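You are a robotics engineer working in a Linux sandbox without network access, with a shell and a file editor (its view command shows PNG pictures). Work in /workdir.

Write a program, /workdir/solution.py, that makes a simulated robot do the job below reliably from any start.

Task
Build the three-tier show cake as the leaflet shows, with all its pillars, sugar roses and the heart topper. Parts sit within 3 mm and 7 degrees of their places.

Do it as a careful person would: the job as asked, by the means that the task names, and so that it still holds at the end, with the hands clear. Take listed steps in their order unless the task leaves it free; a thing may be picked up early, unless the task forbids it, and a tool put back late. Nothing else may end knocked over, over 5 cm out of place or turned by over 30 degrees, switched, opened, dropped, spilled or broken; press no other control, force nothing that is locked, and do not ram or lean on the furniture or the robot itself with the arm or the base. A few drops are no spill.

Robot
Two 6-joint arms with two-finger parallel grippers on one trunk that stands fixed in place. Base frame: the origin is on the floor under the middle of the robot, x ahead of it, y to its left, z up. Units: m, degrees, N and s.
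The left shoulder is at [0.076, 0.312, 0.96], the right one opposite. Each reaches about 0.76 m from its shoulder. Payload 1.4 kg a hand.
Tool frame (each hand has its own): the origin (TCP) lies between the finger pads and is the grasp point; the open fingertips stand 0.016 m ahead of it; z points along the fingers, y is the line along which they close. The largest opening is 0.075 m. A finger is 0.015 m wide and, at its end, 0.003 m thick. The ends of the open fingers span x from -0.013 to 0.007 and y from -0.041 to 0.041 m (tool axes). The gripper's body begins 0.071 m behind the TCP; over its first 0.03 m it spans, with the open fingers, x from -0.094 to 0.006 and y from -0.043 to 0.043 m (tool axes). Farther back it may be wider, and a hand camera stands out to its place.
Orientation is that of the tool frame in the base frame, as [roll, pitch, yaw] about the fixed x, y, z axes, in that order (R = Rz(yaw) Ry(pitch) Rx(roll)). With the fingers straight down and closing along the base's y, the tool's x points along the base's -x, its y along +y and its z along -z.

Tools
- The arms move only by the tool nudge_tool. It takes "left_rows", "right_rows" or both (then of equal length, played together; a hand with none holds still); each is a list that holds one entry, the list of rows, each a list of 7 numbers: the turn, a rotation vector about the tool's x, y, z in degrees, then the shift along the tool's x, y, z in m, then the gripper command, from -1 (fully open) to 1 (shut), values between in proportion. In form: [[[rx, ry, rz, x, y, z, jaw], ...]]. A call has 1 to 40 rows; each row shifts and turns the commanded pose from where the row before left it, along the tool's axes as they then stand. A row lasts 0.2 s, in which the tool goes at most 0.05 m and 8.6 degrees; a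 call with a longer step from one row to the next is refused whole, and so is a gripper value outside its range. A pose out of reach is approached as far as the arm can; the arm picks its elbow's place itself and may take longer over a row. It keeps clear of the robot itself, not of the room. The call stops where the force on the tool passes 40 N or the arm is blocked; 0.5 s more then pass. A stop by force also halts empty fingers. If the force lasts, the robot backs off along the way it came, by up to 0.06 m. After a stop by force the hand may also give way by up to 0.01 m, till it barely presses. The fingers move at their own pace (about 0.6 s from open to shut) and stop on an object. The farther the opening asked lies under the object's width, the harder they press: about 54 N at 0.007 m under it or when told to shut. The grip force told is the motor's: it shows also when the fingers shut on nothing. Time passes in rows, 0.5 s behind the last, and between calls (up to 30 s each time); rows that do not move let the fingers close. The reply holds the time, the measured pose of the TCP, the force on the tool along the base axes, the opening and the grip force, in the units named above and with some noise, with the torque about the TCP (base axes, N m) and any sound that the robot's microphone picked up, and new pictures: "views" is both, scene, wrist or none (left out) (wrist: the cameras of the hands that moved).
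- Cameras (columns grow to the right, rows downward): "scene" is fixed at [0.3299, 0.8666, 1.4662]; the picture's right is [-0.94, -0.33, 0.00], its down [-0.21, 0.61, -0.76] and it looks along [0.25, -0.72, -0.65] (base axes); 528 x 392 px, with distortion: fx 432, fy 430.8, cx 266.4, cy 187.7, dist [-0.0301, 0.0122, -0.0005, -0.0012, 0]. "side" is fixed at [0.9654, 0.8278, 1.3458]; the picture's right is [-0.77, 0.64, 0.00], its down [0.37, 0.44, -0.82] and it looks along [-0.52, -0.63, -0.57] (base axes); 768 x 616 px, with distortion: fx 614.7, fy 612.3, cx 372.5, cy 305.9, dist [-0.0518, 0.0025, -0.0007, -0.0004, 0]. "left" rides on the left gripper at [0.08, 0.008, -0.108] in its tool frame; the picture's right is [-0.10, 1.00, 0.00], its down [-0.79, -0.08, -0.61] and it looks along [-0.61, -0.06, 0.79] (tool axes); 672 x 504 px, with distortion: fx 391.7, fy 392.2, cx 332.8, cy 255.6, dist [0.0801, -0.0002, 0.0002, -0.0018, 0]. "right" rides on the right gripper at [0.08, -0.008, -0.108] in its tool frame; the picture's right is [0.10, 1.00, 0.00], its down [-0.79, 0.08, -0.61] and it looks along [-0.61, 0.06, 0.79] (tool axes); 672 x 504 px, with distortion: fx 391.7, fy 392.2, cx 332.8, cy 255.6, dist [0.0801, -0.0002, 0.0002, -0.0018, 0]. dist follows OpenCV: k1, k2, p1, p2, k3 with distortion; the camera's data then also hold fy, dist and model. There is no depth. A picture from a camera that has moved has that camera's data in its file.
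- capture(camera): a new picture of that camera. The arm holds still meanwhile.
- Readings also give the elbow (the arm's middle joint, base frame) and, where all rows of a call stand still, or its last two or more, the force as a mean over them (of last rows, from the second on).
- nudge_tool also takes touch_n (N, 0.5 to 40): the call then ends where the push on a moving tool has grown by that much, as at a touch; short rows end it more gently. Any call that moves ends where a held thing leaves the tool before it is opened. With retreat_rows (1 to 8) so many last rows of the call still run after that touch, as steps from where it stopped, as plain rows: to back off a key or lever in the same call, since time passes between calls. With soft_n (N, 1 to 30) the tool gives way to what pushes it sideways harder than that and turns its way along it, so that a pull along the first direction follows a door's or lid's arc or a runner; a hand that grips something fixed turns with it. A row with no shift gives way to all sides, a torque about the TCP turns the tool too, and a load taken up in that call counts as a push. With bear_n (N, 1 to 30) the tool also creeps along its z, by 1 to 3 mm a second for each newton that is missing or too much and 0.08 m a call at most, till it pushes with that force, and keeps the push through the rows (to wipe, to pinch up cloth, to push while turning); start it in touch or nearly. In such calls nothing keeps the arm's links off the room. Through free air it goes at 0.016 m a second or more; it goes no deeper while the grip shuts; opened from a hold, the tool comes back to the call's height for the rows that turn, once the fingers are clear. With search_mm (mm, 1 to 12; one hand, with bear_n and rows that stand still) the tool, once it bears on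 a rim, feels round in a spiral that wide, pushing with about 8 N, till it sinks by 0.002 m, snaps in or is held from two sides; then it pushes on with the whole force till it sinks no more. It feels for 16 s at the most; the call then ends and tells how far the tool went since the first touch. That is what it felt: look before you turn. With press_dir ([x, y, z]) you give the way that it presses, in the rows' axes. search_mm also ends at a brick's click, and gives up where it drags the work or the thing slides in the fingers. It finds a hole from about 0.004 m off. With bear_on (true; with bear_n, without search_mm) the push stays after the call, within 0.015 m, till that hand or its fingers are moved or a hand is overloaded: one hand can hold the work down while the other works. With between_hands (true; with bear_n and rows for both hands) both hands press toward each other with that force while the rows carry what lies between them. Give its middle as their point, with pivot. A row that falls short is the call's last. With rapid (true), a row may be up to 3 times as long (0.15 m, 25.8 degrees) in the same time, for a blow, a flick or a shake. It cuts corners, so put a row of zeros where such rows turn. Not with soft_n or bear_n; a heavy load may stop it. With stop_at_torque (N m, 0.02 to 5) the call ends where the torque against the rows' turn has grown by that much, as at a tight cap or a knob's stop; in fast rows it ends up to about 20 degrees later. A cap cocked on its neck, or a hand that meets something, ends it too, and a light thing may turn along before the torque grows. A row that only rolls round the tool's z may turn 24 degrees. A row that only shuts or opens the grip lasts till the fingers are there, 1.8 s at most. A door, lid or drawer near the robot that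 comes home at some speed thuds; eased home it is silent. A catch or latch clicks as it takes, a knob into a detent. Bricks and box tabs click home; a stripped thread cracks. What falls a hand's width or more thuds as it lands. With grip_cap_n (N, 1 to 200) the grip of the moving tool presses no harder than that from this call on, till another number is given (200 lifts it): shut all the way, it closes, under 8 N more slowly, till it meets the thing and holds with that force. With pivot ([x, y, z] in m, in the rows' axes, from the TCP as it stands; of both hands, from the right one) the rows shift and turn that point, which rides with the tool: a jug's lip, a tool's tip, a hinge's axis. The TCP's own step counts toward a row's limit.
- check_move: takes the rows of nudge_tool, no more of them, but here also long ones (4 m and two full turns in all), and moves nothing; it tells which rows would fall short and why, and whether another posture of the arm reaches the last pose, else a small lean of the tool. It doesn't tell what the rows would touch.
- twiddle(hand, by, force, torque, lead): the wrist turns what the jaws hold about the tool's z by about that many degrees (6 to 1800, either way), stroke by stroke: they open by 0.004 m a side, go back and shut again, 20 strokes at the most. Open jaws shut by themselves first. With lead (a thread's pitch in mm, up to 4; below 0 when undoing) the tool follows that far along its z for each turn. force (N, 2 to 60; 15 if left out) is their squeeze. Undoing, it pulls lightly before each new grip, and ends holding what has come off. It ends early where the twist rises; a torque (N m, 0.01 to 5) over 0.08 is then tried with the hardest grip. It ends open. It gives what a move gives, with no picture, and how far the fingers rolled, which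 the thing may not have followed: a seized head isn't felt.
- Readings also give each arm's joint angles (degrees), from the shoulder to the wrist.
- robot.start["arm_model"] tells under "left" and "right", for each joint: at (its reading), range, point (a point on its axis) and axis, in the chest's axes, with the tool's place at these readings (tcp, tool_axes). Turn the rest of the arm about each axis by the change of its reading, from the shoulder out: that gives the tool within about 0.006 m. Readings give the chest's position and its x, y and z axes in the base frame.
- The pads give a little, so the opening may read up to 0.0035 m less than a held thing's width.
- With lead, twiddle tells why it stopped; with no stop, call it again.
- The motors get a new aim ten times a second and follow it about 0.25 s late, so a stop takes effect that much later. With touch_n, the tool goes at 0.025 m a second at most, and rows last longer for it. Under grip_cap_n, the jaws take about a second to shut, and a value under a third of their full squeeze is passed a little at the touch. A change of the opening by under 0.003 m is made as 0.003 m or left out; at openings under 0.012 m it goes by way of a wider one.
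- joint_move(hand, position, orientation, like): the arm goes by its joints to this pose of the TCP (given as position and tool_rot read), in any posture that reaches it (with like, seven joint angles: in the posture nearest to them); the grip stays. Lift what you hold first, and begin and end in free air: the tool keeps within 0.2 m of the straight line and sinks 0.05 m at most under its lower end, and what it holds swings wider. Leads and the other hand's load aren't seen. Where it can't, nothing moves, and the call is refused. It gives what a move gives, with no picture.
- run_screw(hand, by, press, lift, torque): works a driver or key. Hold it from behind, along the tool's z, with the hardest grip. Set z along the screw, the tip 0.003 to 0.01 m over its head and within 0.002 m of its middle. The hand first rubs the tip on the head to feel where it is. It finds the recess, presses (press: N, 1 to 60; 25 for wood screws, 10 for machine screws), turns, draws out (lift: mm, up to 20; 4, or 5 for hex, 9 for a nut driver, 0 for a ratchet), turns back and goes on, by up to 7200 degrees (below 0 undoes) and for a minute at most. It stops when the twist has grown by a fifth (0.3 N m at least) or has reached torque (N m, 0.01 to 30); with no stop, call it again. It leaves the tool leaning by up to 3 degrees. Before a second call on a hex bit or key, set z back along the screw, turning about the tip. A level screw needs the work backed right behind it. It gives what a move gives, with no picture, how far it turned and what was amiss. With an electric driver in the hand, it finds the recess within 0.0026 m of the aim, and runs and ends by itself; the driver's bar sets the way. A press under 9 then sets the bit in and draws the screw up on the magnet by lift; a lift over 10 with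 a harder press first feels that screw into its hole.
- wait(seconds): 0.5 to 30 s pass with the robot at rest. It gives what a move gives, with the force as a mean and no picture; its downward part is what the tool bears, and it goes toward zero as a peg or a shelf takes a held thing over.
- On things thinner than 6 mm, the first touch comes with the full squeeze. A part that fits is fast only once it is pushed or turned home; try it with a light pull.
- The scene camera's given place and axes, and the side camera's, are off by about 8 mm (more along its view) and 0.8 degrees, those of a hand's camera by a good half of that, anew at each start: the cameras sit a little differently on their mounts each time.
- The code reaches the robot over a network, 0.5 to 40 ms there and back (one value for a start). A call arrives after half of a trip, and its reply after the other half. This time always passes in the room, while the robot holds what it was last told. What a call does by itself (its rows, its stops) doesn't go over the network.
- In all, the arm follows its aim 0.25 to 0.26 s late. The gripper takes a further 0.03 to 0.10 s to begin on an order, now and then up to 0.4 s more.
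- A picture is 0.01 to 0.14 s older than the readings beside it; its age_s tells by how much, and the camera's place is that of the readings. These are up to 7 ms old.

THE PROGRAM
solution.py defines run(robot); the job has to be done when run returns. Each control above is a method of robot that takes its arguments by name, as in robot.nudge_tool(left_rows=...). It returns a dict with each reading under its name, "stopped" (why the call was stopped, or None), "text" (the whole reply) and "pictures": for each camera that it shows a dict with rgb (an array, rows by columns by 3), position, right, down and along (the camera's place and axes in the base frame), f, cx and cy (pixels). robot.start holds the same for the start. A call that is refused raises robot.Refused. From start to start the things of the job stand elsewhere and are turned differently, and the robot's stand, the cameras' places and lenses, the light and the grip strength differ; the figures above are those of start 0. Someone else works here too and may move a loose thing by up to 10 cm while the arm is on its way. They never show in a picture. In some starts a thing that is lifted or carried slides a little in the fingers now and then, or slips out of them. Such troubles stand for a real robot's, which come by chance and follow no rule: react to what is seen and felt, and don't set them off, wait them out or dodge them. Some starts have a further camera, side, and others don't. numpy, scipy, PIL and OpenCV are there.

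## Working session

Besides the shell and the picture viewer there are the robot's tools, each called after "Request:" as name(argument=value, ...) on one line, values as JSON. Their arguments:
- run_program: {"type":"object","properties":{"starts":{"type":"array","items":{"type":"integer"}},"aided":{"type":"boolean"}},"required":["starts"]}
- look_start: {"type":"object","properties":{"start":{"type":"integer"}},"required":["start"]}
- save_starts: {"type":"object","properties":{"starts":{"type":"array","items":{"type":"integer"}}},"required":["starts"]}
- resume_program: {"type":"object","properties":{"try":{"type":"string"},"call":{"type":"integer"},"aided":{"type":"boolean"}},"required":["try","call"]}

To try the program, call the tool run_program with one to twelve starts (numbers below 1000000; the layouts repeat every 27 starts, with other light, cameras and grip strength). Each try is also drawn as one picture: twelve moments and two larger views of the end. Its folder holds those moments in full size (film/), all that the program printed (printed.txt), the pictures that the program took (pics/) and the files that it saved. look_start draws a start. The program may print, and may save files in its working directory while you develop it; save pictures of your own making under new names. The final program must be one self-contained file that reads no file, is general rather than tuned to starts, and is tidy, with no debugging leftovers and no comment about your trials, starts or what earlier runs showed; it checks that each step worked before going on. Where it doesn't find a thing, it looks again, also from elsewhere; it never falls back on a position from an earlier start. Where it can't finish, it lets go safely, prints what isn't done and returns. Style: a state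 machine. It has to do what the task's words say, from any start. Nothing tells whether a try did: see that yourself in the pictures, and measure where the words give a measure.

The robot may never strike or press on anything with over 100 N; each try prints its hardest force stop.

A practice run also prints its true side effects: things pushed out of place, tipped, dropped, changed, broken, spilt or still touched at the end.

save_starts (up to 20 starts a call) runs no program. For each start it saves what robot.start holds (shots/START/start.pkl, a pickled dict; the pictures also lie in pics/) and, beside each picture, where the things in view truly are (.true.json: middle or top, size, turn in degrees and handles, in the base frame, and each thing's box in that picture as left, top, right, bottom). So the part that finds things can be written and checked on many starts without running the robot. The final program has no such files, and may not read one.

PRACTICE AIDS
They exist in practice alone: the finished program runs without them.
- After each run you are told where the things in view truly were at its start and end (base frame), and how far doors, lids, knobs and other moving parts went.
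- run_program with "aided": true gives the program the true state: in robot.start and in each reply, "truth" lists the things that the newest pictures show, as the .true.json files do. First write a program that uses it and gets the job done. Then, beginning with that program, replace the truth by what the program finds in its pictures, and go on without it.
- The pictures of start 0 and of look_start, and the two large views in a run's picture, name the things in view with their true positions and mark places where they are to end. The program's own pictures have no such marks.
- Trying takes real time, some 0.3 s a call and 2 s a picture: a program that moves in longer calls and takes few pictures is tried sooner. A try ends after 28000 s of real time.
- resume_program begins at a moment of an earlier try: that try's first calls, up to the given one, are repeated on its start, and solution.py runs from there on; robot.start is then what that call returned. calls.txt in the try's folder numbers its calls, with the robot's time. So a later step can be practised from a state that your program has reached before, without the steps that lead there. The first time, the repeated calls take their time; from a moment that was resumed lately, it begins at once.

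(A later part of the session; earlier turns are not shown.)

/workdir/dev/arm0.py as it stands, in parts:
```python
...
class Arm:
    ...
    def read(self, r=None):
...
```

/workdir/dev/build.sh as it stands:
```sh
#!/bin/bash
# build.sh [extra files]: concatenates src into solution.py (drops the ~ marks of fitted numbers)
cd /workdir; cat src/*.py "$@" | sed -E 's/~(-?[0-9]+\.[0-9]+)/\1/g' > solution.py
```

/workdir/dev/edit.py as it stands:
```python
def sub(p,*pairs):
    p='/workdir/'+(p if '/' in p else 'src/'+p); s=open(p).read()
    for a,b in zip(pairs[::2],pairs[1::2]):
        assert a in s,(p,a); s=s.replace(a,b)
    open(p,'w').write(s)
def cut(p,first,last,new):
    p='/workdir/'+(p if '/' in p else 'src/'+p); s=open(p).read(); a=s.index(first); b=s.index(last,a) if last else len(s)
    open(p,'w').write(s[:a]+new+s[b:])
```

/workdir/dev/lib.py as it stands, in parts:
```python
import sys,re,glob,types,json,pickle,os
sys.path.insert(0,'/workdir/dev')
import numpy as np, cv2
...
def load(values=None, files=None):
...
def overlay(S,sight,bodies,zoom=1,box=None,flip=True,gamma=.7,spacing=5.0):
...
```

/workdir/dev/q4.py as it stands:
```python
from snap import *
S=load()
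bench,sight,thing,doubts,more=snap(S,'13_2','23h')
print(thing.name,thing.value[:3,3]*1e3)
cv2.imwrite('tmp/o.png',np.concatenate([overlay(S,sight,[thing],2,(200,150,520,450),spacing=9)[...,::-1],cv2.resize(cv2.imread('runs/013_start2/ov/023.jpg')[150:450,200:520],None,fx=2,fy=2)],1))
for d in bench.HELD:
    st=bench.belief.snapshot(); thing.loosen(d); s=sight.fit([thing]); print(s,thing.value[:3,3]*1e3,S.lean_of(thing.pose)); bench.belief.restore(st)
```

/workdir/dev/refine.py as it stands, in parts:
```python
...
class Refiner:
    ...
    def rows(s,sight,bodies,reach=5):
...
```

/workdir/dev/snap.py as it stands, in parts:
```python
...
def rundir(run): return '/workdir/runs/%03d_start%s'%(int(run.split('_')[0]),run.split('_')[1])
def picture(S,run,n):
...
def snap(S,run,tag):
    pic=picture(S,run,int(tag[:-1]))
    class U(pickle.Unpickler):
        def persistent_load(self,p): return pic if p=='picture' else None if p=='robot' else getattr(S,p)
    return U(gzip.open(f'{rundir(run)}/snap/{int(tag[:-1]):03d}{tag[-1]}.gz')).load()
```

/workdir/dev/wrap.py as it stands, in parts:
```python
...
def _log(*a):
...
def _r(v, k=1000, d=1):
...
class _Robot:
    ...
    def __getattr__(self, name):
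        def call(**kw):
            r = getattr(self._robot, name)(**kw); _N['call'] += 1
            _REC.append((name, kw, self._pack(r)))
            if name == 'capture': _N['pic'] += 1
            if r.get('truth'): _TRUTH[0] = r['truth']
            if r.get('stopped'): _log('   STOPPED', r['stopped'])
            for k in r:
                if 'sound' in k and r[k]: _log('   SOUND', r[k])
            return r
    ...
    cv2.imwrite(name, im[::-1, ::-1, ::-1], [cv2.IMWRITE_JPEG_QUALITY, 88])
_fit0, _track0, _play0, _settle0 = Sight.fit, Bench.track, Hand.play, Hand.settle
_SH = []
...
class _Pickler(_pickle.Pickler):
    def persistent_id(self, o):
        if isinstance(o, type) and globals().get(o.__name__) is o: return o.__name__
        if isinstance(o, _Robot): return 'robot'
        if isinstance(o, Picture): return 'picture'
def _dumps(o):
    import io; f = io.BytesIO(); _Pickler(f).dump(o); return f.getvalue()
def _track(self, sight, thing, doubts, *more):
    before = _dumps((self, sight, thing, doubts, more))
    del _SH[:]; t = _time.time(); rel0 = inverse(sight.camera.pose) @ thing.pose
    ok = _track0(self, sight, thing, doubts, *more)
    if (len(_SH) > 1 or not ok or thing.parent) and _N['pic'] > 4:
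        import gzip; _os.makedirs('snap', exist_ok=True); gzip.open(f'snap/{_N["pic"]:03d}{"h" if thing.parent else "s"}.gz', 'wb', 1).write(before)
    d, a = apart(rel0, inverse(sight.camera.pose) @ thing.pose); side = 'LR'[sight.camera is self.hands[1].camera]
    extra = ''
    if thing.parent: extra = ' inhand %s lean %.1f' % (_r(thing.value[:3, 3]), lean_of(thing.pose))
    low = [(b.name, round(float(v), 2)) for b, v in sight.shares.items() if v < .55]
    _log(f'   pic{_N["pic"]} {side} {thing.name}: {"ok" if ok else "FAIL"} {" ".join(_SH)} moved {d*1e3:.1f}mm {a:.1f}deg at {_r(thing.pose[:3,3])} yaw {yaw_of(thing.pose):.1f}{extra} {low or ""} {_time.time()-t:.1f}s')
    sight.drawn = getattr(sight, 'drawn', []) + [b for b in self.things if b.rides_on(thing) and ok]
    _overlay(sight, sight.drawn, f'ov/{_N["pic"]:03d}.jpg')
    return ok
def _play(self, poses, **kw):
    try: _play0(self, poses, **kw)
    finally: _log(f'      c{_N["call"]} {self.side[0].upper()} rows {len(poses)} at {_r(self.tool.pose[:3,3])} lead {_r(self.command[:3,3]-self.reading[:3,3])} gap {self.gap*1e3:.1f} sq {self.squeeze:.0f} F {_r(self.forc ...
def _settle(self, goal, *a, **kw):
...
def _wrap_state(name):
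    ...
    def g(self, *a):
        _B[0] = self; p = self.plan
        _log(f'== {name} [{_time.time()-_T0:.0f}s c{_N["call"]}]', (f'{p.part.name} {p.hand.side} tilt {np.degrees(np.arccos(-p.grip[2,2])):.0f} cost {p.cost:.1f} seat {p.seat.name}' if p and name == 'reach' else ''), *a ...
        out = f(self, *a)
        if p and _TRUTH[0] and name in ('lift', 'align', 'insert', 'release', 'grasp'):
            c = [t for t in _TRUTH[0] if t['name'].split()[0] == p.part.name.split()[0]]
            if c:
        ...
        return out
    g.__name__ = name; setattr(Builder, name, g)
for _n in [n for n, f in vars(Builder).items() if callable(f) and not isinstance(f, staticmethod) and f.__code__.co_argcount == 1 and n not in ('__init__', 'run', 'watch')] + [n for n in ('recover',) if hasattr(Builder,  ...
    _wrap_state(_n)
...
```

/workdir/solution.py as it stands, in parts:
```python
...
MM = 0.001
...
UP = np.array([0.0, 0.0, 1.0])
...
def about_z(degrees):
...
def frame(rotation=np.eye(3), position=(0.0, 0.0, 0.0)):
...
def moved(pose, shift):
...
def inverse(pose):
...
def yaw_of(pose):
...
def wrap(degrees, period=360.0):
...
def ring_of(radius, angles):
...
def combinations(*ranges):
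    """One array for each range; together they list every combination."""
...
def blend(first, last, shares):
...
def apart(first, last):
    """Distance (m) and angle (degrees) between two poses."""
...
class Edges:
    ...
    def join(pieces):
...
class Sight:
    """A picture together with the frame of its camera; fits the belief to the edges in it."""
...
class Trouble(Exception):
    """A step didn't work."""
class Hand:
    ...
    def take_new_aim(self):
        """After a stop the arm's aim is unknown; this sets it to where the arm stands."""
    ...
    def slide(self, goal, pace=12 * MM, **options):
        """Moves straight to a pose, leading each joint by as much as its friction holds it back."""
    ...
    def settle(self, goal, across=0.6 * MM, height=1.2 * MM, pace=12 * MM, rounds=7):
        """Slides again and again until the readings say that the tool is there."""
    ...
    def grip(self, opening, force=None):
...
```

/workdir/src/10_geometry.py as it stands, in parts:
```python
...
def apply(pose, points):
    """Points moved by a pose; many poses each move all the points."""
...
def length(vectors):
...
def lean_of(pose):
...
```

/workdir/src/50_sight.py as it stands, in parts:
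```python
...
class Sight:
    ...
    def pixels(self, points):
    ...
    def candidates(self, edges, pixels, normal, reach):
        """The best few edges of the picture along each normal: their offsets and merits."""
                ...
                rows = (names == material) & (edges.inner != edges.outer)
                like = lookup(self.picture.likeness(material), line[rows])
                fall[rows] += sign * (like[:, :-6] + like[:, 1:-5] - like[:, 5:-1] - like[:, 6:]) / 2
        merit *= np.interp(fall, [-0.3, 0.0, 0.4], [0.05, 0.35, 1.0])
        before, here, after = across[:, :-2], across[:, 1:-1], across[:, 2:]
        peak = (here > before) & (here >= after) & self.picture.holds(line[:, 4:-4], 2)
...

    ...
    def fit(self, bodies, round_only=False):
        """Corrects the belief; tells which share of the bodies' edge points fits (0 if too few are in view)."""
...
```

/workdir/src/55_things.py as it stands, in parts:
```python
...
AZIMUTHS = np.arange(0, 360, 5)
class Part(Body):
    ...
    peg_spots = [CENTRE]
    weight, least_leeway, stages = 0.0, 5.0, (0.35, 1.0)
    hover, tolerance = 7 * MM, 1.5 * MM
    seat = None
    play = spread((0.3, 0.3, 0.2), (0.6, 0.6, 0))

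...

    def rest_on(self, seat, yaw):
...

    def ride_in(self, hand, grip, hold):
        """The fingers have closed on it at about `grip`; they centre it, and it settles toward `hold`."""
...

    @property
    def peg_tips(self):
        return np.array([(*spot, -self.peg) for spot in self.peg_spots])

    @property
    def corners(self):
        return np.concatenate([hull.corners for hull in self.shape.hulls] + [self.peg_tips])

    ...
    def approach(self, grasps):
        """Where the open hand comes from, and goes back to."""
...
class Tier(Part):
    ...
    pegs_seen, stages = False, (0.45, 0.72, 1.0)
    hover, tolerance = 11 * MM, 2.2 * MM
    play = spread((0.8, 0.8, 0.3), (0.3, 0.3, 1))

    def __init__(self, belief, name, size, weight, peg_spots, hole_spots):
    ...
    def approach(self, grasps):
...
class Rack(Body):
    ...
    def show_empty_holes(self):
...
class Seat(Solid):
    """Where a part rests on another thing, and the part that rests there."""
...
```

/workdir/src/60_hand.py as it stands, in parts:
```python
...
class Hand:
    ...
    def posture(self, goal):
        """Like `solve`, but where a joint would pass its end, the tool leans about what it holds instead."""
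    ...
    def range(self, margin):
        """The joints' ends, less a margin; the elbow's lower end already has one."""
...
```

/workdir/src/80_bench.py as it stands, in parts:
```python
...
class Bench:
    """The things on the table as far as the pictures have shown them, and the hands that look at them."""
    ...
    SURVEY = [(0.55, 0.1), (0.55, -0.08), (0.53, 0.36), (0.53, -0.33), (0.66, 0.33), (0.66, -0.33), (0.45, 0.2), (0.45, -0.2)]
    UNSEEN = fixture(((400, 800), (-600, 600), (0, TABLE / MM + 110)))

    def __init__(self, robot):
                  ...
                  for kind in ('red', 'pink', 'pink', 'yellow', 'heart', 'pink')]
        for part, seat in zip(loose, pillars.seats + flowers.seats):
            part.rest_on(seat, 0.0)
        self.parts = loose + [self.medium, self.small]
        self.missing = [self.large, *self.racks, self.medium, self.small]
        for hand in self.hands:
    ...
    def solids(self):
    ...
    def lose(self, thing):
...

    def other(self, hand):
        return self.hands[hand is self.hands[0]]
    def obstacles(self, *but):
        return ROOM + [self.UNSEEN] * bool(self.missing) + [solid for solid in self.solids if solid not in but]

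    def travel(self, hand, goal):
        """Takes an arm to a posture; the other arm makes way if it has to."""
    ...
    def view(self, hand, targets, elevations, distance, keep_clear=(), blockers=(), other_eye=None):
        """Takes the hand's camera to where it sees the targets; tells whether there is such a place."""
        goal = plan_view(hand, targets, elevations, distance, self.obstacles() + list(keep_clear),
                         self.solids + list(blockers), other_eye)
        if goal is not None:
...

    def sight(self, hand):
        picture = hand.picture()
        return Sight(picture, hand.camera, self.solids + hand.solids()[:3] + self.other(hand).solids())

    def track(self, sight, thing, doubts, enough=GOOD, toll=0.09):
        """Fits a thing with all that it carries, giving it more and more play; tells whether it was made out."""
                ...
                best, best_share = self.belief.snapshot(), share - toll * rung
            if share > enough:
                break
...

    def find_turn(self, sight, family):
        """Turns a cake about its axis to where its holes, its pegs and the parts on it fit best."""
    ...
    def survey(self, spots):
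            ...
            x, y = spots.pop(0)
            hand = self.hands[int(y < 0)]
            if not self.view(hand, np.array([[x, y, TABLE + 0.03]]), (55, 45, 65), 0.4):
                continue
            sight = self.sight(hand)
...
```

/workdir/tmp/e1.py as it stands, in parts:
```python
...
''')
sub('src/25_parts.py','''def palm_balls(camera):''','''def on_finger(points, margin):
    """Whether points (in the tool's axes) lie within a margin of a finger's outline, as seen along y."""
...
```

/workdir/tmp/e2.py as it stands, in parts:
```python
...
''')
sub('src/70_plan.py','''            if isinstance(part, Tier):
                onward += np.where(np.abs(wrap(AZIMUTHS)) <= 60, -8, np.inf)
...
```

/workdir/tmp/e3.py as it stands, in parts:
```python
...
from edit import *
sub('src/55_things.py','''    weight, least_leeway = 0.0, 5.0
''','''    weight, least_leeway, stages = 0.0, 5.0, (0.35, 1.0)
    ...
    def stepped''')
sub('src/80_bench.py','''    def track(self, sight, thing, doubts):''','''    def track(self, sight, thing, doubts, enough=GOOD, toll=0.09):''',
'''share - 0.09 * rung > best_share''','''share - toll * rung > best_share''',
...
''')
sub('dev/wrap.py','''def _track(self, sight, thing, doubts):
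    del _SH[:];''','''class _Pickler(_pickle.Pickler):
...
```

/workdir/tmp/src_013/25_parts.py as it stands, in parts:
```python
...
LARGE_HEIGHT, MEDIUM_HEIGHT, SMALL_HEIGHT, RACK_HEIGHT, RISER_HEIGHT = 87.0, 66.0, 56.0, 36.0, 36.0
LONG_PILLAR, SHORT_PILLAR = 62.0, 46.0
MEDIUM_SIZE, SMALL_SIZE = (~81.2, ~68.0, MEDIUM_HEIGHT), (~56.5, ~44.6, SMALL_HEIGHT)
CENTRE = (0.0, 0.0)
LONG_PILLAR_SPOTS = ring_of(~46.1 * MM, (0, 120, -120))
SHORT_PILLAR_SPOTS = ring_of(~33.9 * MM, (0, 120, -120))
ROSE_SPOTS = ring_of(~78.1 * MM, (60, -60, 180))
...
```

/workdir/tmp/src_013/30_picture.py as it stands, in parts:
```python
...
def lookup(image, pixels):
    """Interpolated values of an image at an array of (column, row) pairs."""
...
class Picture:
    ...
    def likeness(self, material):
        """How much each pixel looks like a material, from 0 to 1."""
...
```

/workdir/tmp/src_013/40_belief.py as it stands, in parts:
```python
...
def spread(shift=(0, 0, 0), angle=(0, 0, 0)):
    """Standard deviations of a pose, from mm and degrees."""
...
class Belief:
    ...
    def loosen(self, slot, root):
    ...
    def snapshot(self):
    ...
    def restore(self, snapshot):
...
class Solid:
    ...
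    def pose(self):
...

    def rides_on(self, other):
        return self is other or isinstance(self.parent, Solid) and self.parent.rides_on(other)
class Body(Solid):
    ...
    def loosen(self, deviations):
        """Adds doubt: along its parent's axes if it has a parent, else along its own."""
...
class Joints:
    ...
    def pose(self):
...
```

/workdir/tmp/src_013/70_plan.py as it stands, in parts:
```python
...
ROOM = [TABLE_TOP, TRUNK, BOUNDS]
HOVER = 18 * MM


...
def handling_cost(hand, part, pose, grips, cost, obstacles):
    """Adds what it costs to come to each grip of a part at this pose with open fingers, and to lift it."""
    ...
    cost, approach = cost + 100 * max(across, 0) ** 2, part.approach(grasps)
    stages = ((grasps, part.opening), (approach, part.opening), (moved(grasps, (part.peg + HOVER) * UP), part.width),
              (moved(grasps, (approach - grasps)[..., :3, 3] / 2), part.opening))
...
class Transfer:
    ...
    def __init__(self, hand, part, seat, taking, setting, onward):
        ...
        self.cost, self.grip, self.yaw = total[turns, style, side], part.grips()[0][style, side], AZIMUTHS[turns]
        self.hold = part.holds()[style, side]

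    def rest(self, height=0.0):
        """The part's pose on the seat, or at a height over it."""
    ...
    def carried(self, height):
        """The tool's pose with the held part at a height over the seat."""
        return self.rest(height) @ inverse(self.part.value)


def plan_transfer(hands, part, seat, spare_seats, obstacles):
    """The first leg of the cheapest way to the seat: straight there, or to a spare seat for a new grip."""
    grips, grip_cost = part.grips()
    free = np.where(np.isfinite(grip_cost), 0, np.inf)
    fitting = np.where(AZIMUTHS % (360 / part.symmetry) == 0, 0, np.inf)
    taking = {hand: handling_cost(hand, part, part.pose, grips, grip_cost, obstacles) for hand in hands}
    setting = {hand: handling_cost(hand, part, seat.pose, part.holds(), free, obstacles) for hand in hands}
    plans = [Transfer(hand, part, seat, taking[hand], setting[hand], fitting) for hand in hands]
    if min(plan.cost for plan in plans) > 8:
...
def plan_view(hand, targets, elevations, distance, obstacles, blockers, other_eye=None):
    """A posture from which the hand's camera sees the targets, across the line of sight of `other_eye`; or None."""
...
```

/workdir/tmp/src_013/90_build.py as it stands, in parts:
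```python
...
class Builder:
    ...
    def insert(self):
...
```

```bash
cd /workdir && cp src/50_sight.py tmp/50_old.py && python3 - <<'EOF'
import sys; sys.path.insert(0,'dev')
from edit import *
sub('50_sight.py',
"""                like = lookup(self.picture.likeness(material), line[rows])
                fall[rows] += sign * (like[:, :-6] + like[:, 1:-5] - like[:, 5:-1] - like[:, 6:]) / 2
""","""                like = lookup(self.picture.likeness(material), line[rows])
                own, other = [(like[:, :-6] + like[:, 1:-5]) / 2, (like[:, 5:-1] + like[:, 6:]) / 2][::sign]
                fall[rows] += np.maximum(own - other, np.minimum(own - 0.45, 0))
""")
EOF
python3 -u dev/q4.py
cat > dev/q5.py <<'EOF'
from snap import *
# held snapshots: compare wide-rung fits with the tight one
new=load(); files=sorted(glob.glob('/workdir/src/*.py')); old=load(files=[f if '50_' not in f else '/workdir/tmp/50_old.py' for f in files])
for run in sys.argv[1:]:
    tags=[os.path.basename(f)[:-3] for f in sorted(glob.glob(rundir(run)+'/snap/*h.gz'))][::2]; res={0:[],1:[]}
    for tag in tags:
        for k,S in enumerate((old,new)):
            bench,sight,thing,doubts,more=snap(S,run,tag); out=[]
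            for d in bench.HELD:
                st=bench.belief.snapshot(); thing.loosen(d); s=sight.fit([thing]); out.append((s,sight.pixels(S.apply(thing.pose,thing.peg_tips[:1]))[0])); bench.belief.restore(st)
            res[k].append([out[0][0],out[1][0],out[2][0],S.length(out[1][1]-out[0][1]),S.length(out[2][1]-out[0][1])])
    for k in res:
        r=np.array(res[k]); print(run,'old new'.split()[k],len(r),'share mean',r[:,:3].mean(0),'p10',np.percentile(r[:,0],10).round(2),'jumps>4px',(r[:,3:]>4).sum(0),[t for t,x in zip(tags,r) if x[3]>4] if k else '')
EOF
(timeout 550 python3 -u dev/q5.py 13_1 13_13 > tmp/a.txt 2>&1 &  timeout 550 python3 -u dev/q5.py 13_20 13_10 > tmp/b.txt 2>&1; wait); cat tmp/a.txt tmp/b.txt
```

```text
pink rose [10.78 -0.   15.93]
0.8805970149253731 [11.07  0.06 16.13] 0.614621017852974
0.859375 [10.89  0.12 17.01] 3.855771794455766
0.8615384615384616 [11.35  0.07 16.64] 12.163677727031102
13_1 old 49 share mean [0.75 0.75 0.72] p10 0.5 jumps>4px [ 4 18] 
13_1 new 49 share mean [0.92 0.91 0.81] p10 0.84 jumps>4px [ 1 11] ['062h']
13_13 old 27 share mean [0.74 0.76 0.7 ] p10 0.45 jumps>4px [ 2 13] 
13_13 new 27 share mean [0.89 0.9  0.79] p10 0.8 jumps>4px [ 1 11] ['051h']
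13_20 old 29 share mean [0.89 0.89 0.84] p10 0.79 jumps>4px [3 8] 
13_20 new 29 share mean [0.93 0.93 0.87] p10 0.86 jumps>4px [1 7] ['044h']
13_10 old 39 share mean [0.76 0.79 0.72] p10 0.6 jumps>4px [15 25] 
13_10 new 39 share mean [0.83 0.86 0.79] p10 0.68 jumps>4px [16 22] ['013h', '015h', '017h', '019h', '030h', '050h', '052h', '054h', '058h', '060h', '062h', '064h', '066h', '068h', '119h', '121h']
```

```bash
cd /workdir && cat > dev/q6.py <<'EOF'
from snap import *
S=load(); rows=[]
for a in sys.argv[1:]:
    run,tag=a.split(':'); bench,sight,thing,doubts,more=snap(S,run,tag); ims=[]
    c=sight.pixels(thing.pose[:3,3][None])[0]; c=np.clip(np.array([672,504])-c,80,(592,424)).astype(int)
    for d in bench.HELD:
        st=bench.belief.snapshot(); thing.loosen(d); s=sight.fit([thing]); im=overlay(S,sight,[thing],2,(c[0]-80,c[1]-80,c[0]+80,c[1]+80),spacing=7).copy()
        cv2.putText(im,f'{tag} {s:.2f} lean {S.lean_of(thing.pose):.0f}',(4,16),0,.55,(255,255,0),2); ims.append(im); bench.belief.restore(st)
    rows.append(np.concatenate(ims,1))
cv2.imwrite('tmp/o.png',np.concatenate(rows,0)[...,::-1])
EOF
python3 -u dev/q6.py 13_10:013h 13_10:052h 13_10:119h
```

```text
(no output)
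```

View /workdir/tmp/o.png

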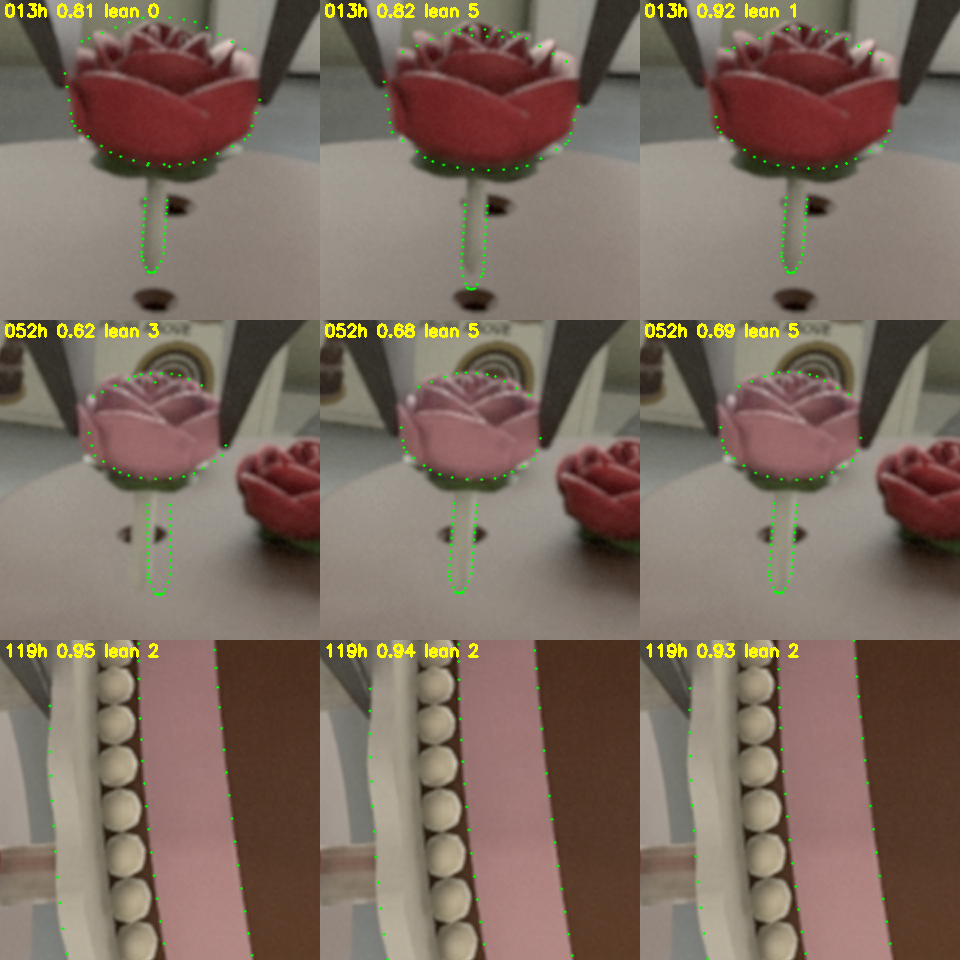

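```bash
cd /workdir && python3 - <<'EOF'
import sys; sys.path.insert(0,'dev')
from edit import *
sub('70_plan.py',"HOVER = 18 * MM\n","",
"(moved(grasps, (part.peg + HOVER) * UP), part.width)","(moved(grasps, part.lift * UP), part.width)",
"""        self.hold = part.holds()[style, side]
""","""        self.hold, self.onward = part.holds()[style, side], onward
""",
"""        return self.rest(height) @ inverse(self.part.value)
""",'''        return self.rest(height) @ inverse(self.part.value)

    def adapt(self, obstacles):
        """Picks the turn on the seat anew, for the way that the part truly sits in the hand; tells whether one fits."""
        holds = frame(about_z(AZIMUTHS)) @ inverse(self.part.value)
        change = np.abs(wrap(AZIMUTHS - self.yaw))
        cost = handling_cost(self.hand, self.part, self.seat.pose, holds, self.onward + (change > 0) + change / 90, obstacles)
        if np.isfinite(cost.min()):
            self.yaw = AZIMUTHS[np.argmin(cost)]
        return np.isfinite(cost.min())
''')
sub('80_bench.py',
"""        return ROOM + [self.UNSEEN] * bool(self.missing) + [solid for solid in self.solids if solid not in but]
""","""        return ROOM + [self.UNSEEN] * bool(self.missing) + [solid for solid in self.things + self.risers if solid not in but]
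""",
"""            hand = self.hands[int(y < 0)]
""","""            hand = self.hands[int(y < 0)]
            hand = self.other(hand) if hand.load else hand
""",
"""        goal = plan_view(hand, targets, elevations, distance, self.obstacles() + list(keep_clear),
""","""        busy = self.other(hand).solids() if self.other(hand).load else []
        goal = plan_view(hand, targets, elevations, distance, self.obstacles() + busy + list(keep_clear),
""",
"""    def sight(self, hand):""",'''    def way_nearer(self):
        """The shortest clear shift that brings the cake within easy reach, or the one that comes closest."""
        centre = self.large.pose[:3, 3]
        shifts = np.c_[(combinations(range(-120, 1, 5), range(-80, 81, 10)) * MM).T, np.zeros(25 * 17)]
        paths = centre + 6 * MM * UP + shifts[:, None] * np.linspace(0, 1, 9)[:, None]
        room = np.min([hull.distance(apply(inverse(solid.pose), paths)) for solid in self.things + self.risers
                       if not solid.rides_on(self.large) and solid.shape for hull in solid.shape.hulls], 0)
        clear = room.min(1) >= min(room[0, 0], BOARD_RADIUS + 8 * MM)
        excess = np.maximum(paths[:, -1, 0] - self.EASY_REACH, 0)
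        return shifts[np.argmin(np.where(clear, length(shifts) + 5 * excess, np.inf))]

    def sight(self, hand):''',
"""    UNSEEN =""","""    FARTHEST, EASY_REACH = 0.655, 0.63
    UNSEEN =""")
sub('25_parts.py',"LONG_PILLAR, SHORT_PILLAR = 62.0, 46.0\n","LONG_PILLAR, SHORT_PILLAR = 62.0, 46.0\nBOARD_RADIUS = 125 * MM\n")
sub('80_bench.py'," and solid.shape for hull"," for hull")
EOF
cat > src/90_build.py <<'EOF'


# ---------------------------------------------------------------- the job

class Builder:
    """The state machine: each state does one step, checks it and names the next state."""
    MOST_TROUBLES = 6
    PROBES = [(0, 0, 0)] * 2 + [(*spot, 0) for spot in ring_of(2.2 * MM, (90, 270, 0, 180))]

    def __init__(self, robot):
        self.bench = bench = Bench(robot)
        steps = (('red rose', bench.large, [CENTRE], LARGE_HEIGHT),
                 ('pink rose', bench.large, ROSE_SPOTS, LARGE_HEIGHT),
                 ('long pillar', bench.large, LONG_PILLAR_SPOTS, LARGE_HEIGHT),
                 ('medium tier', bench.large, [CENTRE], LARGE_HEIGHT + LONG_PILLAR),
                 ('yellow rose', bench.medium, [CENTRE], MEDIUM_HEIGHT),
                 ('short pillar', bench.medium, SHORT_PILLAR_SPOTS, MEDIUM_HEIGHT),
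                 ('small tier', bench.medium, [CENTRE], MEDIUM_HEIGHT + SHORT_PILLAR),
                 ('heart', bench.small, [CENTRE], SMALL_HEIGHT))
        self.seats = [Seat(name, support, spot, height) for name, support, spots, height in steps for spot in spots]
        self.plan = self.post = self.taken_at = None
        self.misses = self.troubles = 0
        self.among_parts = False

    def run(self):
        state = self.survey
        while state:
            try:
                state = state()
            except Trouble as trouble:
                print(trouble)
                self.troubles += 1
                state = self.recover if self.troubles < self.MOST_TROUBLES else self.give_up
        undone = [seat.name for seat in self.seats if not seat.part]
        print('not done: ' + ', '.join(undone) if undone else 'the cake is built')

    @property
    def hand(self):
        return self.plan.hand

    @property
    def watcher(self):
        return self.bench.other(self.plan.hand)

    @property
    def part(self):
        return self.plan.part

    @property
    def holding(self):
        return any(hand.load for hand in self.bench.hands)

    def look(self, hand, thing):
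        """Takes a picture and fits to it what a thing stands on, and the held part; tells how far the thing has moved."""
        bench, base = self.bench, thing.base
        expected, sight = thing.pose, bench.sight(hand)
        if not bench.track(sight, base, bench.STANDING):
            bench.lose(base)
            raise Trouble(f'the {base.name} is not where it was')
        if self.holding:
            bench.track(sight, self.part, bench.HELD, 0.66, 0.12)
        return apart(expected, thing.pose)[0]

    def watch(self):
        """The other hand's camera takes up a view of the seat from the side."""
        hand, part, plan = self.hand, self.part, self.plan
        seated = plan.carried(0.0) if hand.load else plan.rest() @ plan.hold
        poses = [moved(seated, (part.peg + part.hover) * UP), seated, part.approach(seated)]
        if not hand.load:
            poses += [part.pose @ plan.grip, part.approach(part.pose @ plan.grip)]
        future = [hand.solids(hand.posture(pose)) for pose in poses]
        heights, elevations, distance = part.side_view
        targets = np.concatenate([apply(plan.rest(part.peg + height * MM), part.peg_tips) for height in heights])
        self.bench.view(self.watcher, targets, elevations, distance, sum(future, []), future[0],
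                        (poses[0] @ hand.camera.value)[:3, 3])
        self.post = self.watcher.angles, plan.rest()

    def back_off(self):
        """The open hand leaves a part the way that it came."""
        hand, grasp = self.hand, self.hand.tool.pose
        self.among_parts = False
        for share in self.part.stages:
            hand.slide(blend(grasp, self.part.approach(grasp), share))

    # ------------------------------------------------------------ states: getting ready

    def survey(self):
        bench = self.bench
        bench.survey([thing.pose[:2, 3] for thing in bench.missing if self.plan] + bench.SURVEY)
        if bench.missing:
            raise Trouble('not found: ' + ', '.join(thing.name for thing in bench.missing))
        return self.carry if self.holding else self.choose

    def choose(self):
        bench = self.bench
        seat = next((seat for seat in self.seats if not seat.part), None)
        if not seat:
            return self.finish
        plans = [plan_transfer(bench.hands, part, seat, bench.spare_seats(part), bench.obstacles(part))
                 for part in bench.parts if part.name == seat.name and part.seat not in self.seats]
        self.plan = min(plans, key=lambda plan: plan.cost)
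        if not np.isfinite(self.plan.cost):
            raise Trouble(f'no hand can bring the {seat.name} to its place')
        return self.find_pegs if self.part is bench.small and not bench.small.pegs_seen else self.post_watcher

    def find_pegs(self):
        """The small tier's turn shows only in its pegs, from nearly level with the table."""
        bench, tier = self.bench, self.part
        hand = bench.hands[int(tier.pose[1, 3] < 0)]
        ring = apply(tier.pose, np.c_[ring_of(length(np.array(tier.peg_spots[0])), range(0, 360, 20)), np.full(18, -7 * MM)])
        if not bench.view(hand, ring, (4, 2, 6, 9), 0.19):
            raise Trouble('there is no view of the pegs')
        tier.pegs_seen = bench.track(bench.sight(hand), tier, [spread((2, 2, 0), (0, 0, 30))])
        if not tier.pegs_seen:
            bench.lose(tier)
            raise Trouble('the small tier is not where it was')
        return self.choose

    def post_watcher(self):
        self.watch()
        return self.choose if self.look(self.watcher, self.plan.seat) > 15 * MM else self.reach

    # ------------------------------------------------------------ states: moving a part

    def reach(self):
        hand, part = self.hand, self.part
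        hand.opening = part.opening
        self.bench.travel(hand, hand.posture(part.approach(part.pose @ self.plan.grip)))
        return self.choose if self.look(hand, part) > 15 * MM else self.grasp

    def grasp(self):
        hand, part, plan = self.hand, self.part, self.plan
        for share in (0.0, *part.stages):
            grasp, tolerance = part.pose @ plan.grip, 1.2 * MM if share else 2.5 * MM
            hand.settle(blend(part.approach(grasp), grasp, share), tolerance, tolerance, rounds=4)
            self.among_parts = True
            if share and self.look(hand, part) > 15 * MM:
                raise Trouble(f'the {part.name} has moved')
        hand.settle(part.pose @ plan.grip, 1.2 * MM, rounds=3)
        hand.grip(0.0, part.squeeze)
        if not part.fills(hand.gap):
            raise Trouble(f'the fingers missed the {part.name}')
        self.taken_at = part.pose, self.bench.spare_seats(part)
        self.bench.take(part, hand, plan.grip, plan.hold)
        return self.lift

    def lift(self):
        hand, part = self.hand, self.part
        hand.burden = part.weight
        start = moved(hand.tool.pose, (self.taken_at[0] - part.pose)[2, 3] * UP)
        hand.slide(moved(start, 0.5 * part.peg * UP), 8 * MM)
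        hand.settle(moved(start, part.lift * UP), 4 * MM, 5 * MM, 8 * MM, rounds=3)
        if not (part.fills(hand.gap) and self.bench.track(self.bench.sight(hand), part, self.bench.HELD, 0.66, 0.12)):
            raise Trouble(f'the {part.name} is not to be seen in the hand')
        self.misses = 0
        return self.carry

    def carry(self):
        hand, part, plan = self.hand, self.part, self.plan
        plan.adapt(self.bench.obstacles(part))
        if length(self.watcher.angles - self.post[0]) > 0.05 or max(np.divide(apart(plan.rest(), self.post[1]), (15 * MM, 12))) > 1:
            self.watch()
        self.bench.travel(hand, hand.posture(plan.carried(part.lift)))
        if length(self.watcher.angles - self.post[0]) > 0.05:
            self.watch()
        return self.align

    def align(self):
        hand, part, plan = self.hand, self.part, self.plan
        height = part.peg + part.hover
        for attempt in range(7):
            if max(self.look(camera, plan.seat) for camera in (self.watcher, hand)) > 15 * MM:
                return self.carry
            miss = apply(part.pose, part.peg_tips) - apply(plan.rest(height), part.peg_tips)
            allowed = part.tolerance * max(1, attempt / 3)
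            if length(miss[:, :2]).max() < allowed and abs(miss[:, 2].mean()) < 3 * allowed:
                return self.insert
            hand.settle(plan.carried(height), 0.7 * allowed, 1.5 * allowed, rounds=4)
        raise Trouble(f'the {part.name} does not come to rest over its place')

    def insert(self):
        hand, part, plan = self.hand, self.part, self.plan
        probe = self.PROBES[self.misses]
        hand.settle(moved(plan.carried(part.peg + part.hover / 2), probe), 0.6 * part.tolerance, part.hover / 3, rounds=4)
        for height, aside in ((part.peg - 6 * MM, probe), (part.peg / 3, 0), (-1.5 * MM, 0)):
            for _ in range(3):
                hand.slide(moved(plan.carried(height), aside), 4 * MM)
                above = (part.pose - plan.rest(height))[2, 3]
                if above < 2.5 * MM:
                    break
            if above > 3.5 * MM:
                return self.aim_again
        self.look(self.watcher, plan.seat)
        if (part.pose - plan.rest())[2, 3] > 5 * MM:
            return self.aim_again
        far = plan.seat.parent is self.bench.large and self.bench.large.pose[0, 3] > self.bench.FARTHEST
        return self.pull if far and not isinstance(part, Tier) else self.release

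    def aim_again(self):
        """The peg stands on something: see where, then lift it off."""
        hand, part, plan = self.hand, self.part, self.plan
        self.misses += 1
        if self.misses == len(self.PROBES):
            raise Trouble(f'the {part.name} does not go in')
        part.loosen(spread((1.5, 0.5, 1.5), (2, 3, 1)))
        hand.tool.loosen(hand.SLACK)
        for camera in (self.watcher, hand):
            self.look(camera, plan.seat)
        hand.slide(moved(hand.tool.pose, (plan.rest(part.peg + part.hover) - part.pose)[2, 3] * UP), 4 * MM)
        return self.align

    def pull(self):
        """The cake stands too far off for its upper parts: draw it nearer by the part that has just gone in."""
        bench, hand, plan = self.bench, self.hand, self.plan
        shift = bench.way_nearer()
        bench.travel(self.watcher, self.watcher.home)
        start = plan.carried(-1.5 * MM)
        for share in np.linspace(0, 1, int(length(shift) / (25 * MM)) + 2)[1:]:
            before = self.part.pose
            hand.slide(moved(start, share * shift), 4 * MM)
            bench.large.value = moved(bench.large.value, (self.part.pose - before)[:3, 3] * (1, 1, 0))
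            bench.large.loosen(bench.STANDING[1])
            self.look(hand, plan.seat)
        hand.slide(plan.carried(-1.5 * MM), 4 * MM)
        self.watch()
        return self.release

    def release(self):
        hand, part, plan = self.hand, self.part, self.plan
        grasp, hand.burden = hand.tool.pose, 0.0
        if part.weight:
            hand.slide(grasp)
        hand.grip(part.opening)
        self.bench.set_down(part, hand, plan.seat)
        hand.settle(grasp, 1 * MM, 1.5 * MM, rounds=3)
        self.back_off()
        return self.check

    def check(self):
        """Sees from both sides whether the part sits on its seat."""
        part = self.part
        for camera in (self.watcher, self.hand):
            self.look(camera, self.plan.seat)
            if self.bench.sits_home(part, camera):
                self.troubles = 0
                return self.choose
        raise Trouble(f'the {part.name} does not sit on its place')

    def finish(self):
        for hand in self.bench.hands:
            self.bench.travel(hand, hand.home)

    # ------------------------------------------------------------ states: after a trouble

    def recover(self):
        for hand in self.bench.hands:
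            if hand.astray:
                hand.take_new_aim()
        if self.holding:
            hand, part = self.hand, self.part
            if not part.fills(hand.gap):
                return self.give_up
            self.misses = 0
            hand.slide(moved(hand.tool.pose, (part.peg + part.hover) * UP), 8 * MM)
            part.loosen(self.bench.HELD[1])
            self.bench.track(self.bench.sight(hand), part, self.bench.HELD, 0.66, 0.12)
        elif self.among_parts:
            self.hand.grip(self.part.opening)
            self.back_off()
            self.bench.lose(self.part.base)
        return self.survey

    def give_up(self):
        return None


def run(robot):
    Builder(robot).run()
EOF
python3 - <<'EOF'
import sys; sys.path.insert(0,'/workdir/dev')
from edit import *
sub('40_belief.py',"""    def rides_on(self, other):""","""    @property
    def base(self):
        \"\"\"The thing at the bottom of the pile that this one is part of.\"\"\"
        return self.parent.base if self.parent else self

    def rides_on(self, other):""")
sub('55_things.py',
"    hover, tolerance = 7 * MM, 1.5 * MM\n","    hover, tolerance = 7 * MM, 1.5 * MM\n    side_view = (2, 9, 17, 26), (25, 15, 35, 5), 0.2\n",
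"    hover, tolerance = 11 * MM, 2.2 * MM\n","    hover, tolerance = 11 * MM, 2.2 * MM\n    side_view = (2, 9), (4, 0, 8, 12), 0.25\n",
"""    @property
    def peg_tips(self):""","""    def fills(self, gap):
        return abs(gap - self.width) < 9 * MM

    @property
    def peg_tips(self):""")
sub('80_bench.py',"""    def other(self, hand):""",'''    def spare_seats(self, part):
        """The holes that a part may go to in the rack that it came from."""
        return [seat for seat in part.rack.seats if seat.part in (None, part)] if part.rack else []

    def take(self, part, hand, grip, hold):
        for riser in self.risers:
            if riser.parent is part:
                riser.parent, riser.value = None, riser.pose
        part.ride_in(hand, grip, hold)
        for rack in self.racks:
            rack.show_empty_holes()

    def set_down(self, part, hand, seat):
        hand.load = None
        part.rest_on(seat, yaw_of(inverse(seat.pose) @ part.pose))
        for rack in self.racks:
            rack.show_empty_holes()

    def sits_home(self, part, hand):
        """Whether the hand's latest picture shows a part down on its seat, even if it is free to be elsewhere."""
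        start, seated = self.belief.snapshot(), part.value
        part.loosen(spread((1, 1, 4), (3, 3, 0)))
        share = self.latest[hand].fit([part])
        place = inverse(seated) @ part.value
        self.belief.restore(start)
        return share > self.FAIR and length(place[:3, 3]) < 3 * MM and lean_of(place) < 7

    def other(self, hand):''',
"""        for part, seat in zip(loose, pillars.seats + flowers.seats):
            part.rest_on(seat, 0.0)
""","""        for part, seat in zip(loose, pillars.seats + flowers.seats):
            part.rest_on(seat, 0.0)
            part.rack = seat.parent
""",
"""        return Sight(picture, hand.camera, self.solids + hand.solids()[:3] + self.other(hand).solids())
""","""        self.latest[hand] = Sight(picture, hand.camera, self.solids + hand.solids()[:3] + self.other(hand).solids())
        return self.latest[hand]
""",
"""        self.missing = [self.large""","""        self.latest = {}
        self.missing = [self.large""")
sub('55_things.py',"    seat = None\n","    seat = rack = None\n")
sub('dev/wrap.py',"""sq {self.squeeze:.0f} F {_r(self.force,1,0)}')""","""bias {_r(self.bias,57.3,1)[1:4]}')""",
"""            if r.get('stopped'): _log""","""            if 'out of reach' in r.get('text', ''): _log('   REACH', r['text'][-200:])
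            if r.get('stopped'): _log""",
"('__init__', 'run', 'watch')] + [n for n in ('recover',) if hasattr(Builder, n)]","('__init__', 'run', 'watch', 'back_off')]",
"""        out = f(self, *a)
""","""        try: out = f(self, *a)
        except Trouble as e: _log('   TROUBLE', e); raise
""",
"""Sight.fit, Bench.track""","""_sits0 = Bench.sits_home
def _sits(self, part, hand):
    seated = part.value; seen = []; restore = self.belief.restore
    self.belief.restore = lambda s: (seen.append(inverse(seated) @ part.value), restore(s))
    del _SH[:]; ok = _sits0(self, part, hand); del self.belief.restore
    _log(f'   sits {part.name} {hand.side} {ok} {_SH} off {_r(seen[0][:3,3])} lean {lean_of(seen[0]):.1f}'); return ok
Bench.sits_home = _sits
Sight.fit, Bench.track""",
"before = _dumps((self, sight, thing, doubts, more))","before = _dumps((self, sight, thing, doubts, more, _B[0]))",
"""        if isinstance(o, Picture): return 'picture'""","""        if isinstance(o, Picture): return 'picture'
        if callable(o) and not isinstance(o, type) and getattr(o, '__module__', None) == _log.__module__: return 'robot'""")
sub('dev/snap.py',"return U(gzip.open(f'{rundir(run)}/snap/{int(tag[:-1]):03d}{tag[-1]}.gz')).load()","out=U(gzip.open(f'{rundir(run)}/snap/{int(tag[:-1]):03d}{tag[-1]}.gz')).load(); S.builder=out[-1]; return out[:5]")
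EOF
cd /workdir && dev/build.sh dev/wrap.py && python3 -m pyflakes solution.py 2>&1 | head; python3 -c "
import ast;ast.parse(open('solution.py').read())"; python3 -u dev/plan1.py 0 1
```

```text
python3.13: No module named pyflakes
 0 0.61  -4| rR47:0 pL47:3 pR47:0 pR43:0 lL52:0 lL44:0 lL44:0 mL86:2 yR59:1 sL60:0 sL48:0 sL56:1 sR82:2 hR44:12>0/0 hL71:4 36s
```

```bash
cd /workdir && grep -c pic runs/013*/log.txt | tr '\n' ' '; grep -h FAIL runs/013*/log.txt | cut -c1-130 | head -20; python3 - <<'EOF'
import sys; sys.path.insert(0,'/workdir/dev')
from edit import *
cut('90_build.py',"    def look(self, hand, thing):","    def watch(self):",'''    def look(self, thing, *hands):
        """Fits what a thing stands on, and the held part, to a picture of each hand; tells how far the thing has moved."""
        bench, base, expected, found = self.bench, thing.base, thing.pose, False
        for hand in hands:
            sight = bench.sight(hand)
            found |= bench.track(sight, base, bench.STANDING)
            if self.holding:
                bench.track_held(sight, self.part)
        if not found:
            bench.lose(base)
            raise Trouble(f'the {base.name} is not where it was')
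        return apart(expected, thing.pose)[0]

''')
sub('90_build.py',"self.look(self.watcher, self.plan.seat)","self.look(self.plan.seat, self.watcher)","self.look(hand, part)","self.look(part, hand)",
"self.bench.track(self.bench.sight(hand), part, self.bench.HELD, 0.66, 0.12)","self.bench.track_held(self.bench.sight(hand), part)",
"max(self.look(camera, plan.seat) for camera in (self.watcher, hand))","self.look(plan.seat, self.watcher, hand)",
"self.look(self.watcher, plan.seat)","self.look(plan.seat, self.watcher)",
"""        for camera in (self.watcher, hand):
            self.look(camera, plan.seat)
""","""        self.look(plan.seat, self.watcher, hand)
""","self.look(hand, plan.seat)","self.look(plan.seat, hand)","self.look(camera, self.plan.seat)","self.look(self.plan.seat, camera)")
sub('80_bench.py',"    def find_turn(",'''    def track_held(self, sight, part):
        return self.track(sight, part, self.HELD, 0.66, 0.12)

    def find_turn(''')
EOF
dev/build.sh dev/wrap.py; grep -n "self.look(" src/90_build.py | cut -c1-140
```

```text
runs/013_start1/log.txt:260 runs/013_start10/log.txt:201 runs/013_start13/log.txt:164 runs/013_start2/log.txt:41 runs/013_start20/log.txt:163 runs/013_start7/log.txt:167    pic1 L medium tier: FAIL r0.10 0.09 moved 0.0mm 0.0deg at [550.0, 100.0, 776.0] yaw 0.0 [('medium tier', 0.09)] 0.7s
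   pic2 R medium tier: FAIL r0.46 0.42 moved 0.0mm 0.0deg at [550.0, -80.0, 776.0] yaw 0.0 [('medium tier', 0.42)] 1.1s
   pic30 R pink rose: FAIL 0.00 0.00 0.00 moved 0.0mm 0.0deg at [632.5, 92.6, 825.6] yaw 1.1 inhand [10.1, 0.0, 19.8] lean 0.4  0.
   pic43 L pink rose: FAIL 0.00 0.00 0.56 moved 0.0mm 0.0deg at [634.9, -41.3, 827.0] yaw 0.5 inhand [11.4, -0.0, 19.5] lean 0.6  
   pic54 L pink rose: FAIL 0.00 0.00 0.00 moved 0.0mm 0.0deg at [516.1, 24.4, 827.1] yaw 0.7 inhand [7.4, 0.0, 20.4] lean 0.4  0.1
   pic60 L long pillar: FAIL 0.50 0.39 moved 0.0mm 0.0deg at [446.8, 269.1, 821.2] yaw 1.9 inhand [32.8, -0.0, 26.2] lean 0.3 [('l
   pic62 L long pillar: FAIL 0.38 0.21 0.15 moved 0.0mm 0.0deg at [640.1, 27.3, 874.0] yaw 0.7 inhand [32.3, 0.2, 26.0] lean 0.9 [
   pic64 L long pillar: FAIL 0.34 0.38 0.26 moved 0.0mm 0.0deg at [639.9, 26.7, 858.3] yaw 0.7 inhand [32.4, 0.4, 25.3] lean 1.2 [
   pic108 L yellow rose: FAIL 0.52 0.62 moved 0.0mm 0.0deg at [594.1, 25.3, 985.8] yaw 0.9 inhand [8.1, 0.0, 19.7] lean 0.5  0.1s
   pic110 L yellow rose: FAIL 0.00 0.00 0.00 moved 0.0mm 0.0deg at [597.2, 25.7, 954.7] yaw 0.9 inhand [7.9, 0.0, 19.5] lean 0.9  
   pic118 L short pillar: FAIL 0.14 0.09 0.24 moved 0.0mm 0.0deg at [629.5, 24.3, 998.8] yaw 20.5 inhand [22.0, -0.1, 14.5] lean 0
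   pic120 L short pillar: FAIL 0.13 0.14 0.19 moved 0.0mm 0.0deg at [628.7, 25.0, 987.6] yaw 20.5 inhand [21.6, -0.1, 14.4] lean 0
   pic127 L short pillar: FAIL 0.49 0.39 moved 0.0mm 0.0deg at [508.0, 214.8, 822.1] yaw 1.8 inhand [20.5, -0.0, 18.4] lean 0.7 [(
   pic144 L short pillar: FAIL 0.50 0.52 0.36 moved 0.0mm 0.0deg at [580.0, -6.0, 991.7] yaw 0.9 inhand [19.8, -0.0, 17.6] lean 0.
   pic1 L medium tier: FAIL r0.19 0.19 moved 0.0mm 0.0deg at [550.0, 100.0, 776.0] yaw 0.0 [('medium tier', 0.19)] 1.4s
   pic1 L small tier: FAIL r0.13 0.13 moved 0.0mm 0.0deg at [550.0, 100.0, 776.0] yaw 0.0 [('small tier', 0.13)] 0.7s
   pic2 R pillar rack: FAIL 0.10 moved 0.0mm 0.0deg at [550.0, -80.0, 740.0] yaw 0.0 [('pillar rack', 0.21), ('long pillar', 0.13)
   pic2 R medium tier: FAIL r0.11 0.09 moved 0.0mm 0.0deg at [550.0, -80.0, 776.0] yaw 0.0 [('medium tier', 0.09)] 1.0s
   pic3 L small tier: FAIL r0.32 0.28 moved 0.0mm 0.0deg at [530.0, 360.0, 776.0] yaw 0.0 [('small tier', 0.28)] 0.9s
   pic33 L pink rose: FAIL 0.00 0.00 0.40 moved 0.0mm 0.0deg at [584.5, 101.9, 825.8] yaw -6.9 inhand [10.4, -0.0, 19.4] lean 0.0 
123:        return self.choose if self.look(self.plan.seat, self.watcher) > 15 * MM else self.reach
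131:        return self.choose if self.look(part, hand) > 15 * MM else self.grasp
139:            if share and self.look(part, hand) > 15 * MM:
174:            if self.look(plan.seat, self.watcher, hand) > 15 * MM:
195:        self.look(plan.seat, self.watcher)
209:        self.look(plan.seat, self.watcher, hand)
224:            self.look(plan.seat, hand)
244:            self.look(self.plan.seat, camera)
```

```bash
cd /workdir && python3 - <<'EOF'
import sys; sys.path.insert(0,'/workdir/dev')
from edit import *
sub('80_bench.py',"            if share > enough:","            if share > enough or not share:")
EOF
dev/build.sh dev/wrap.py
```

```text
(no output)
```

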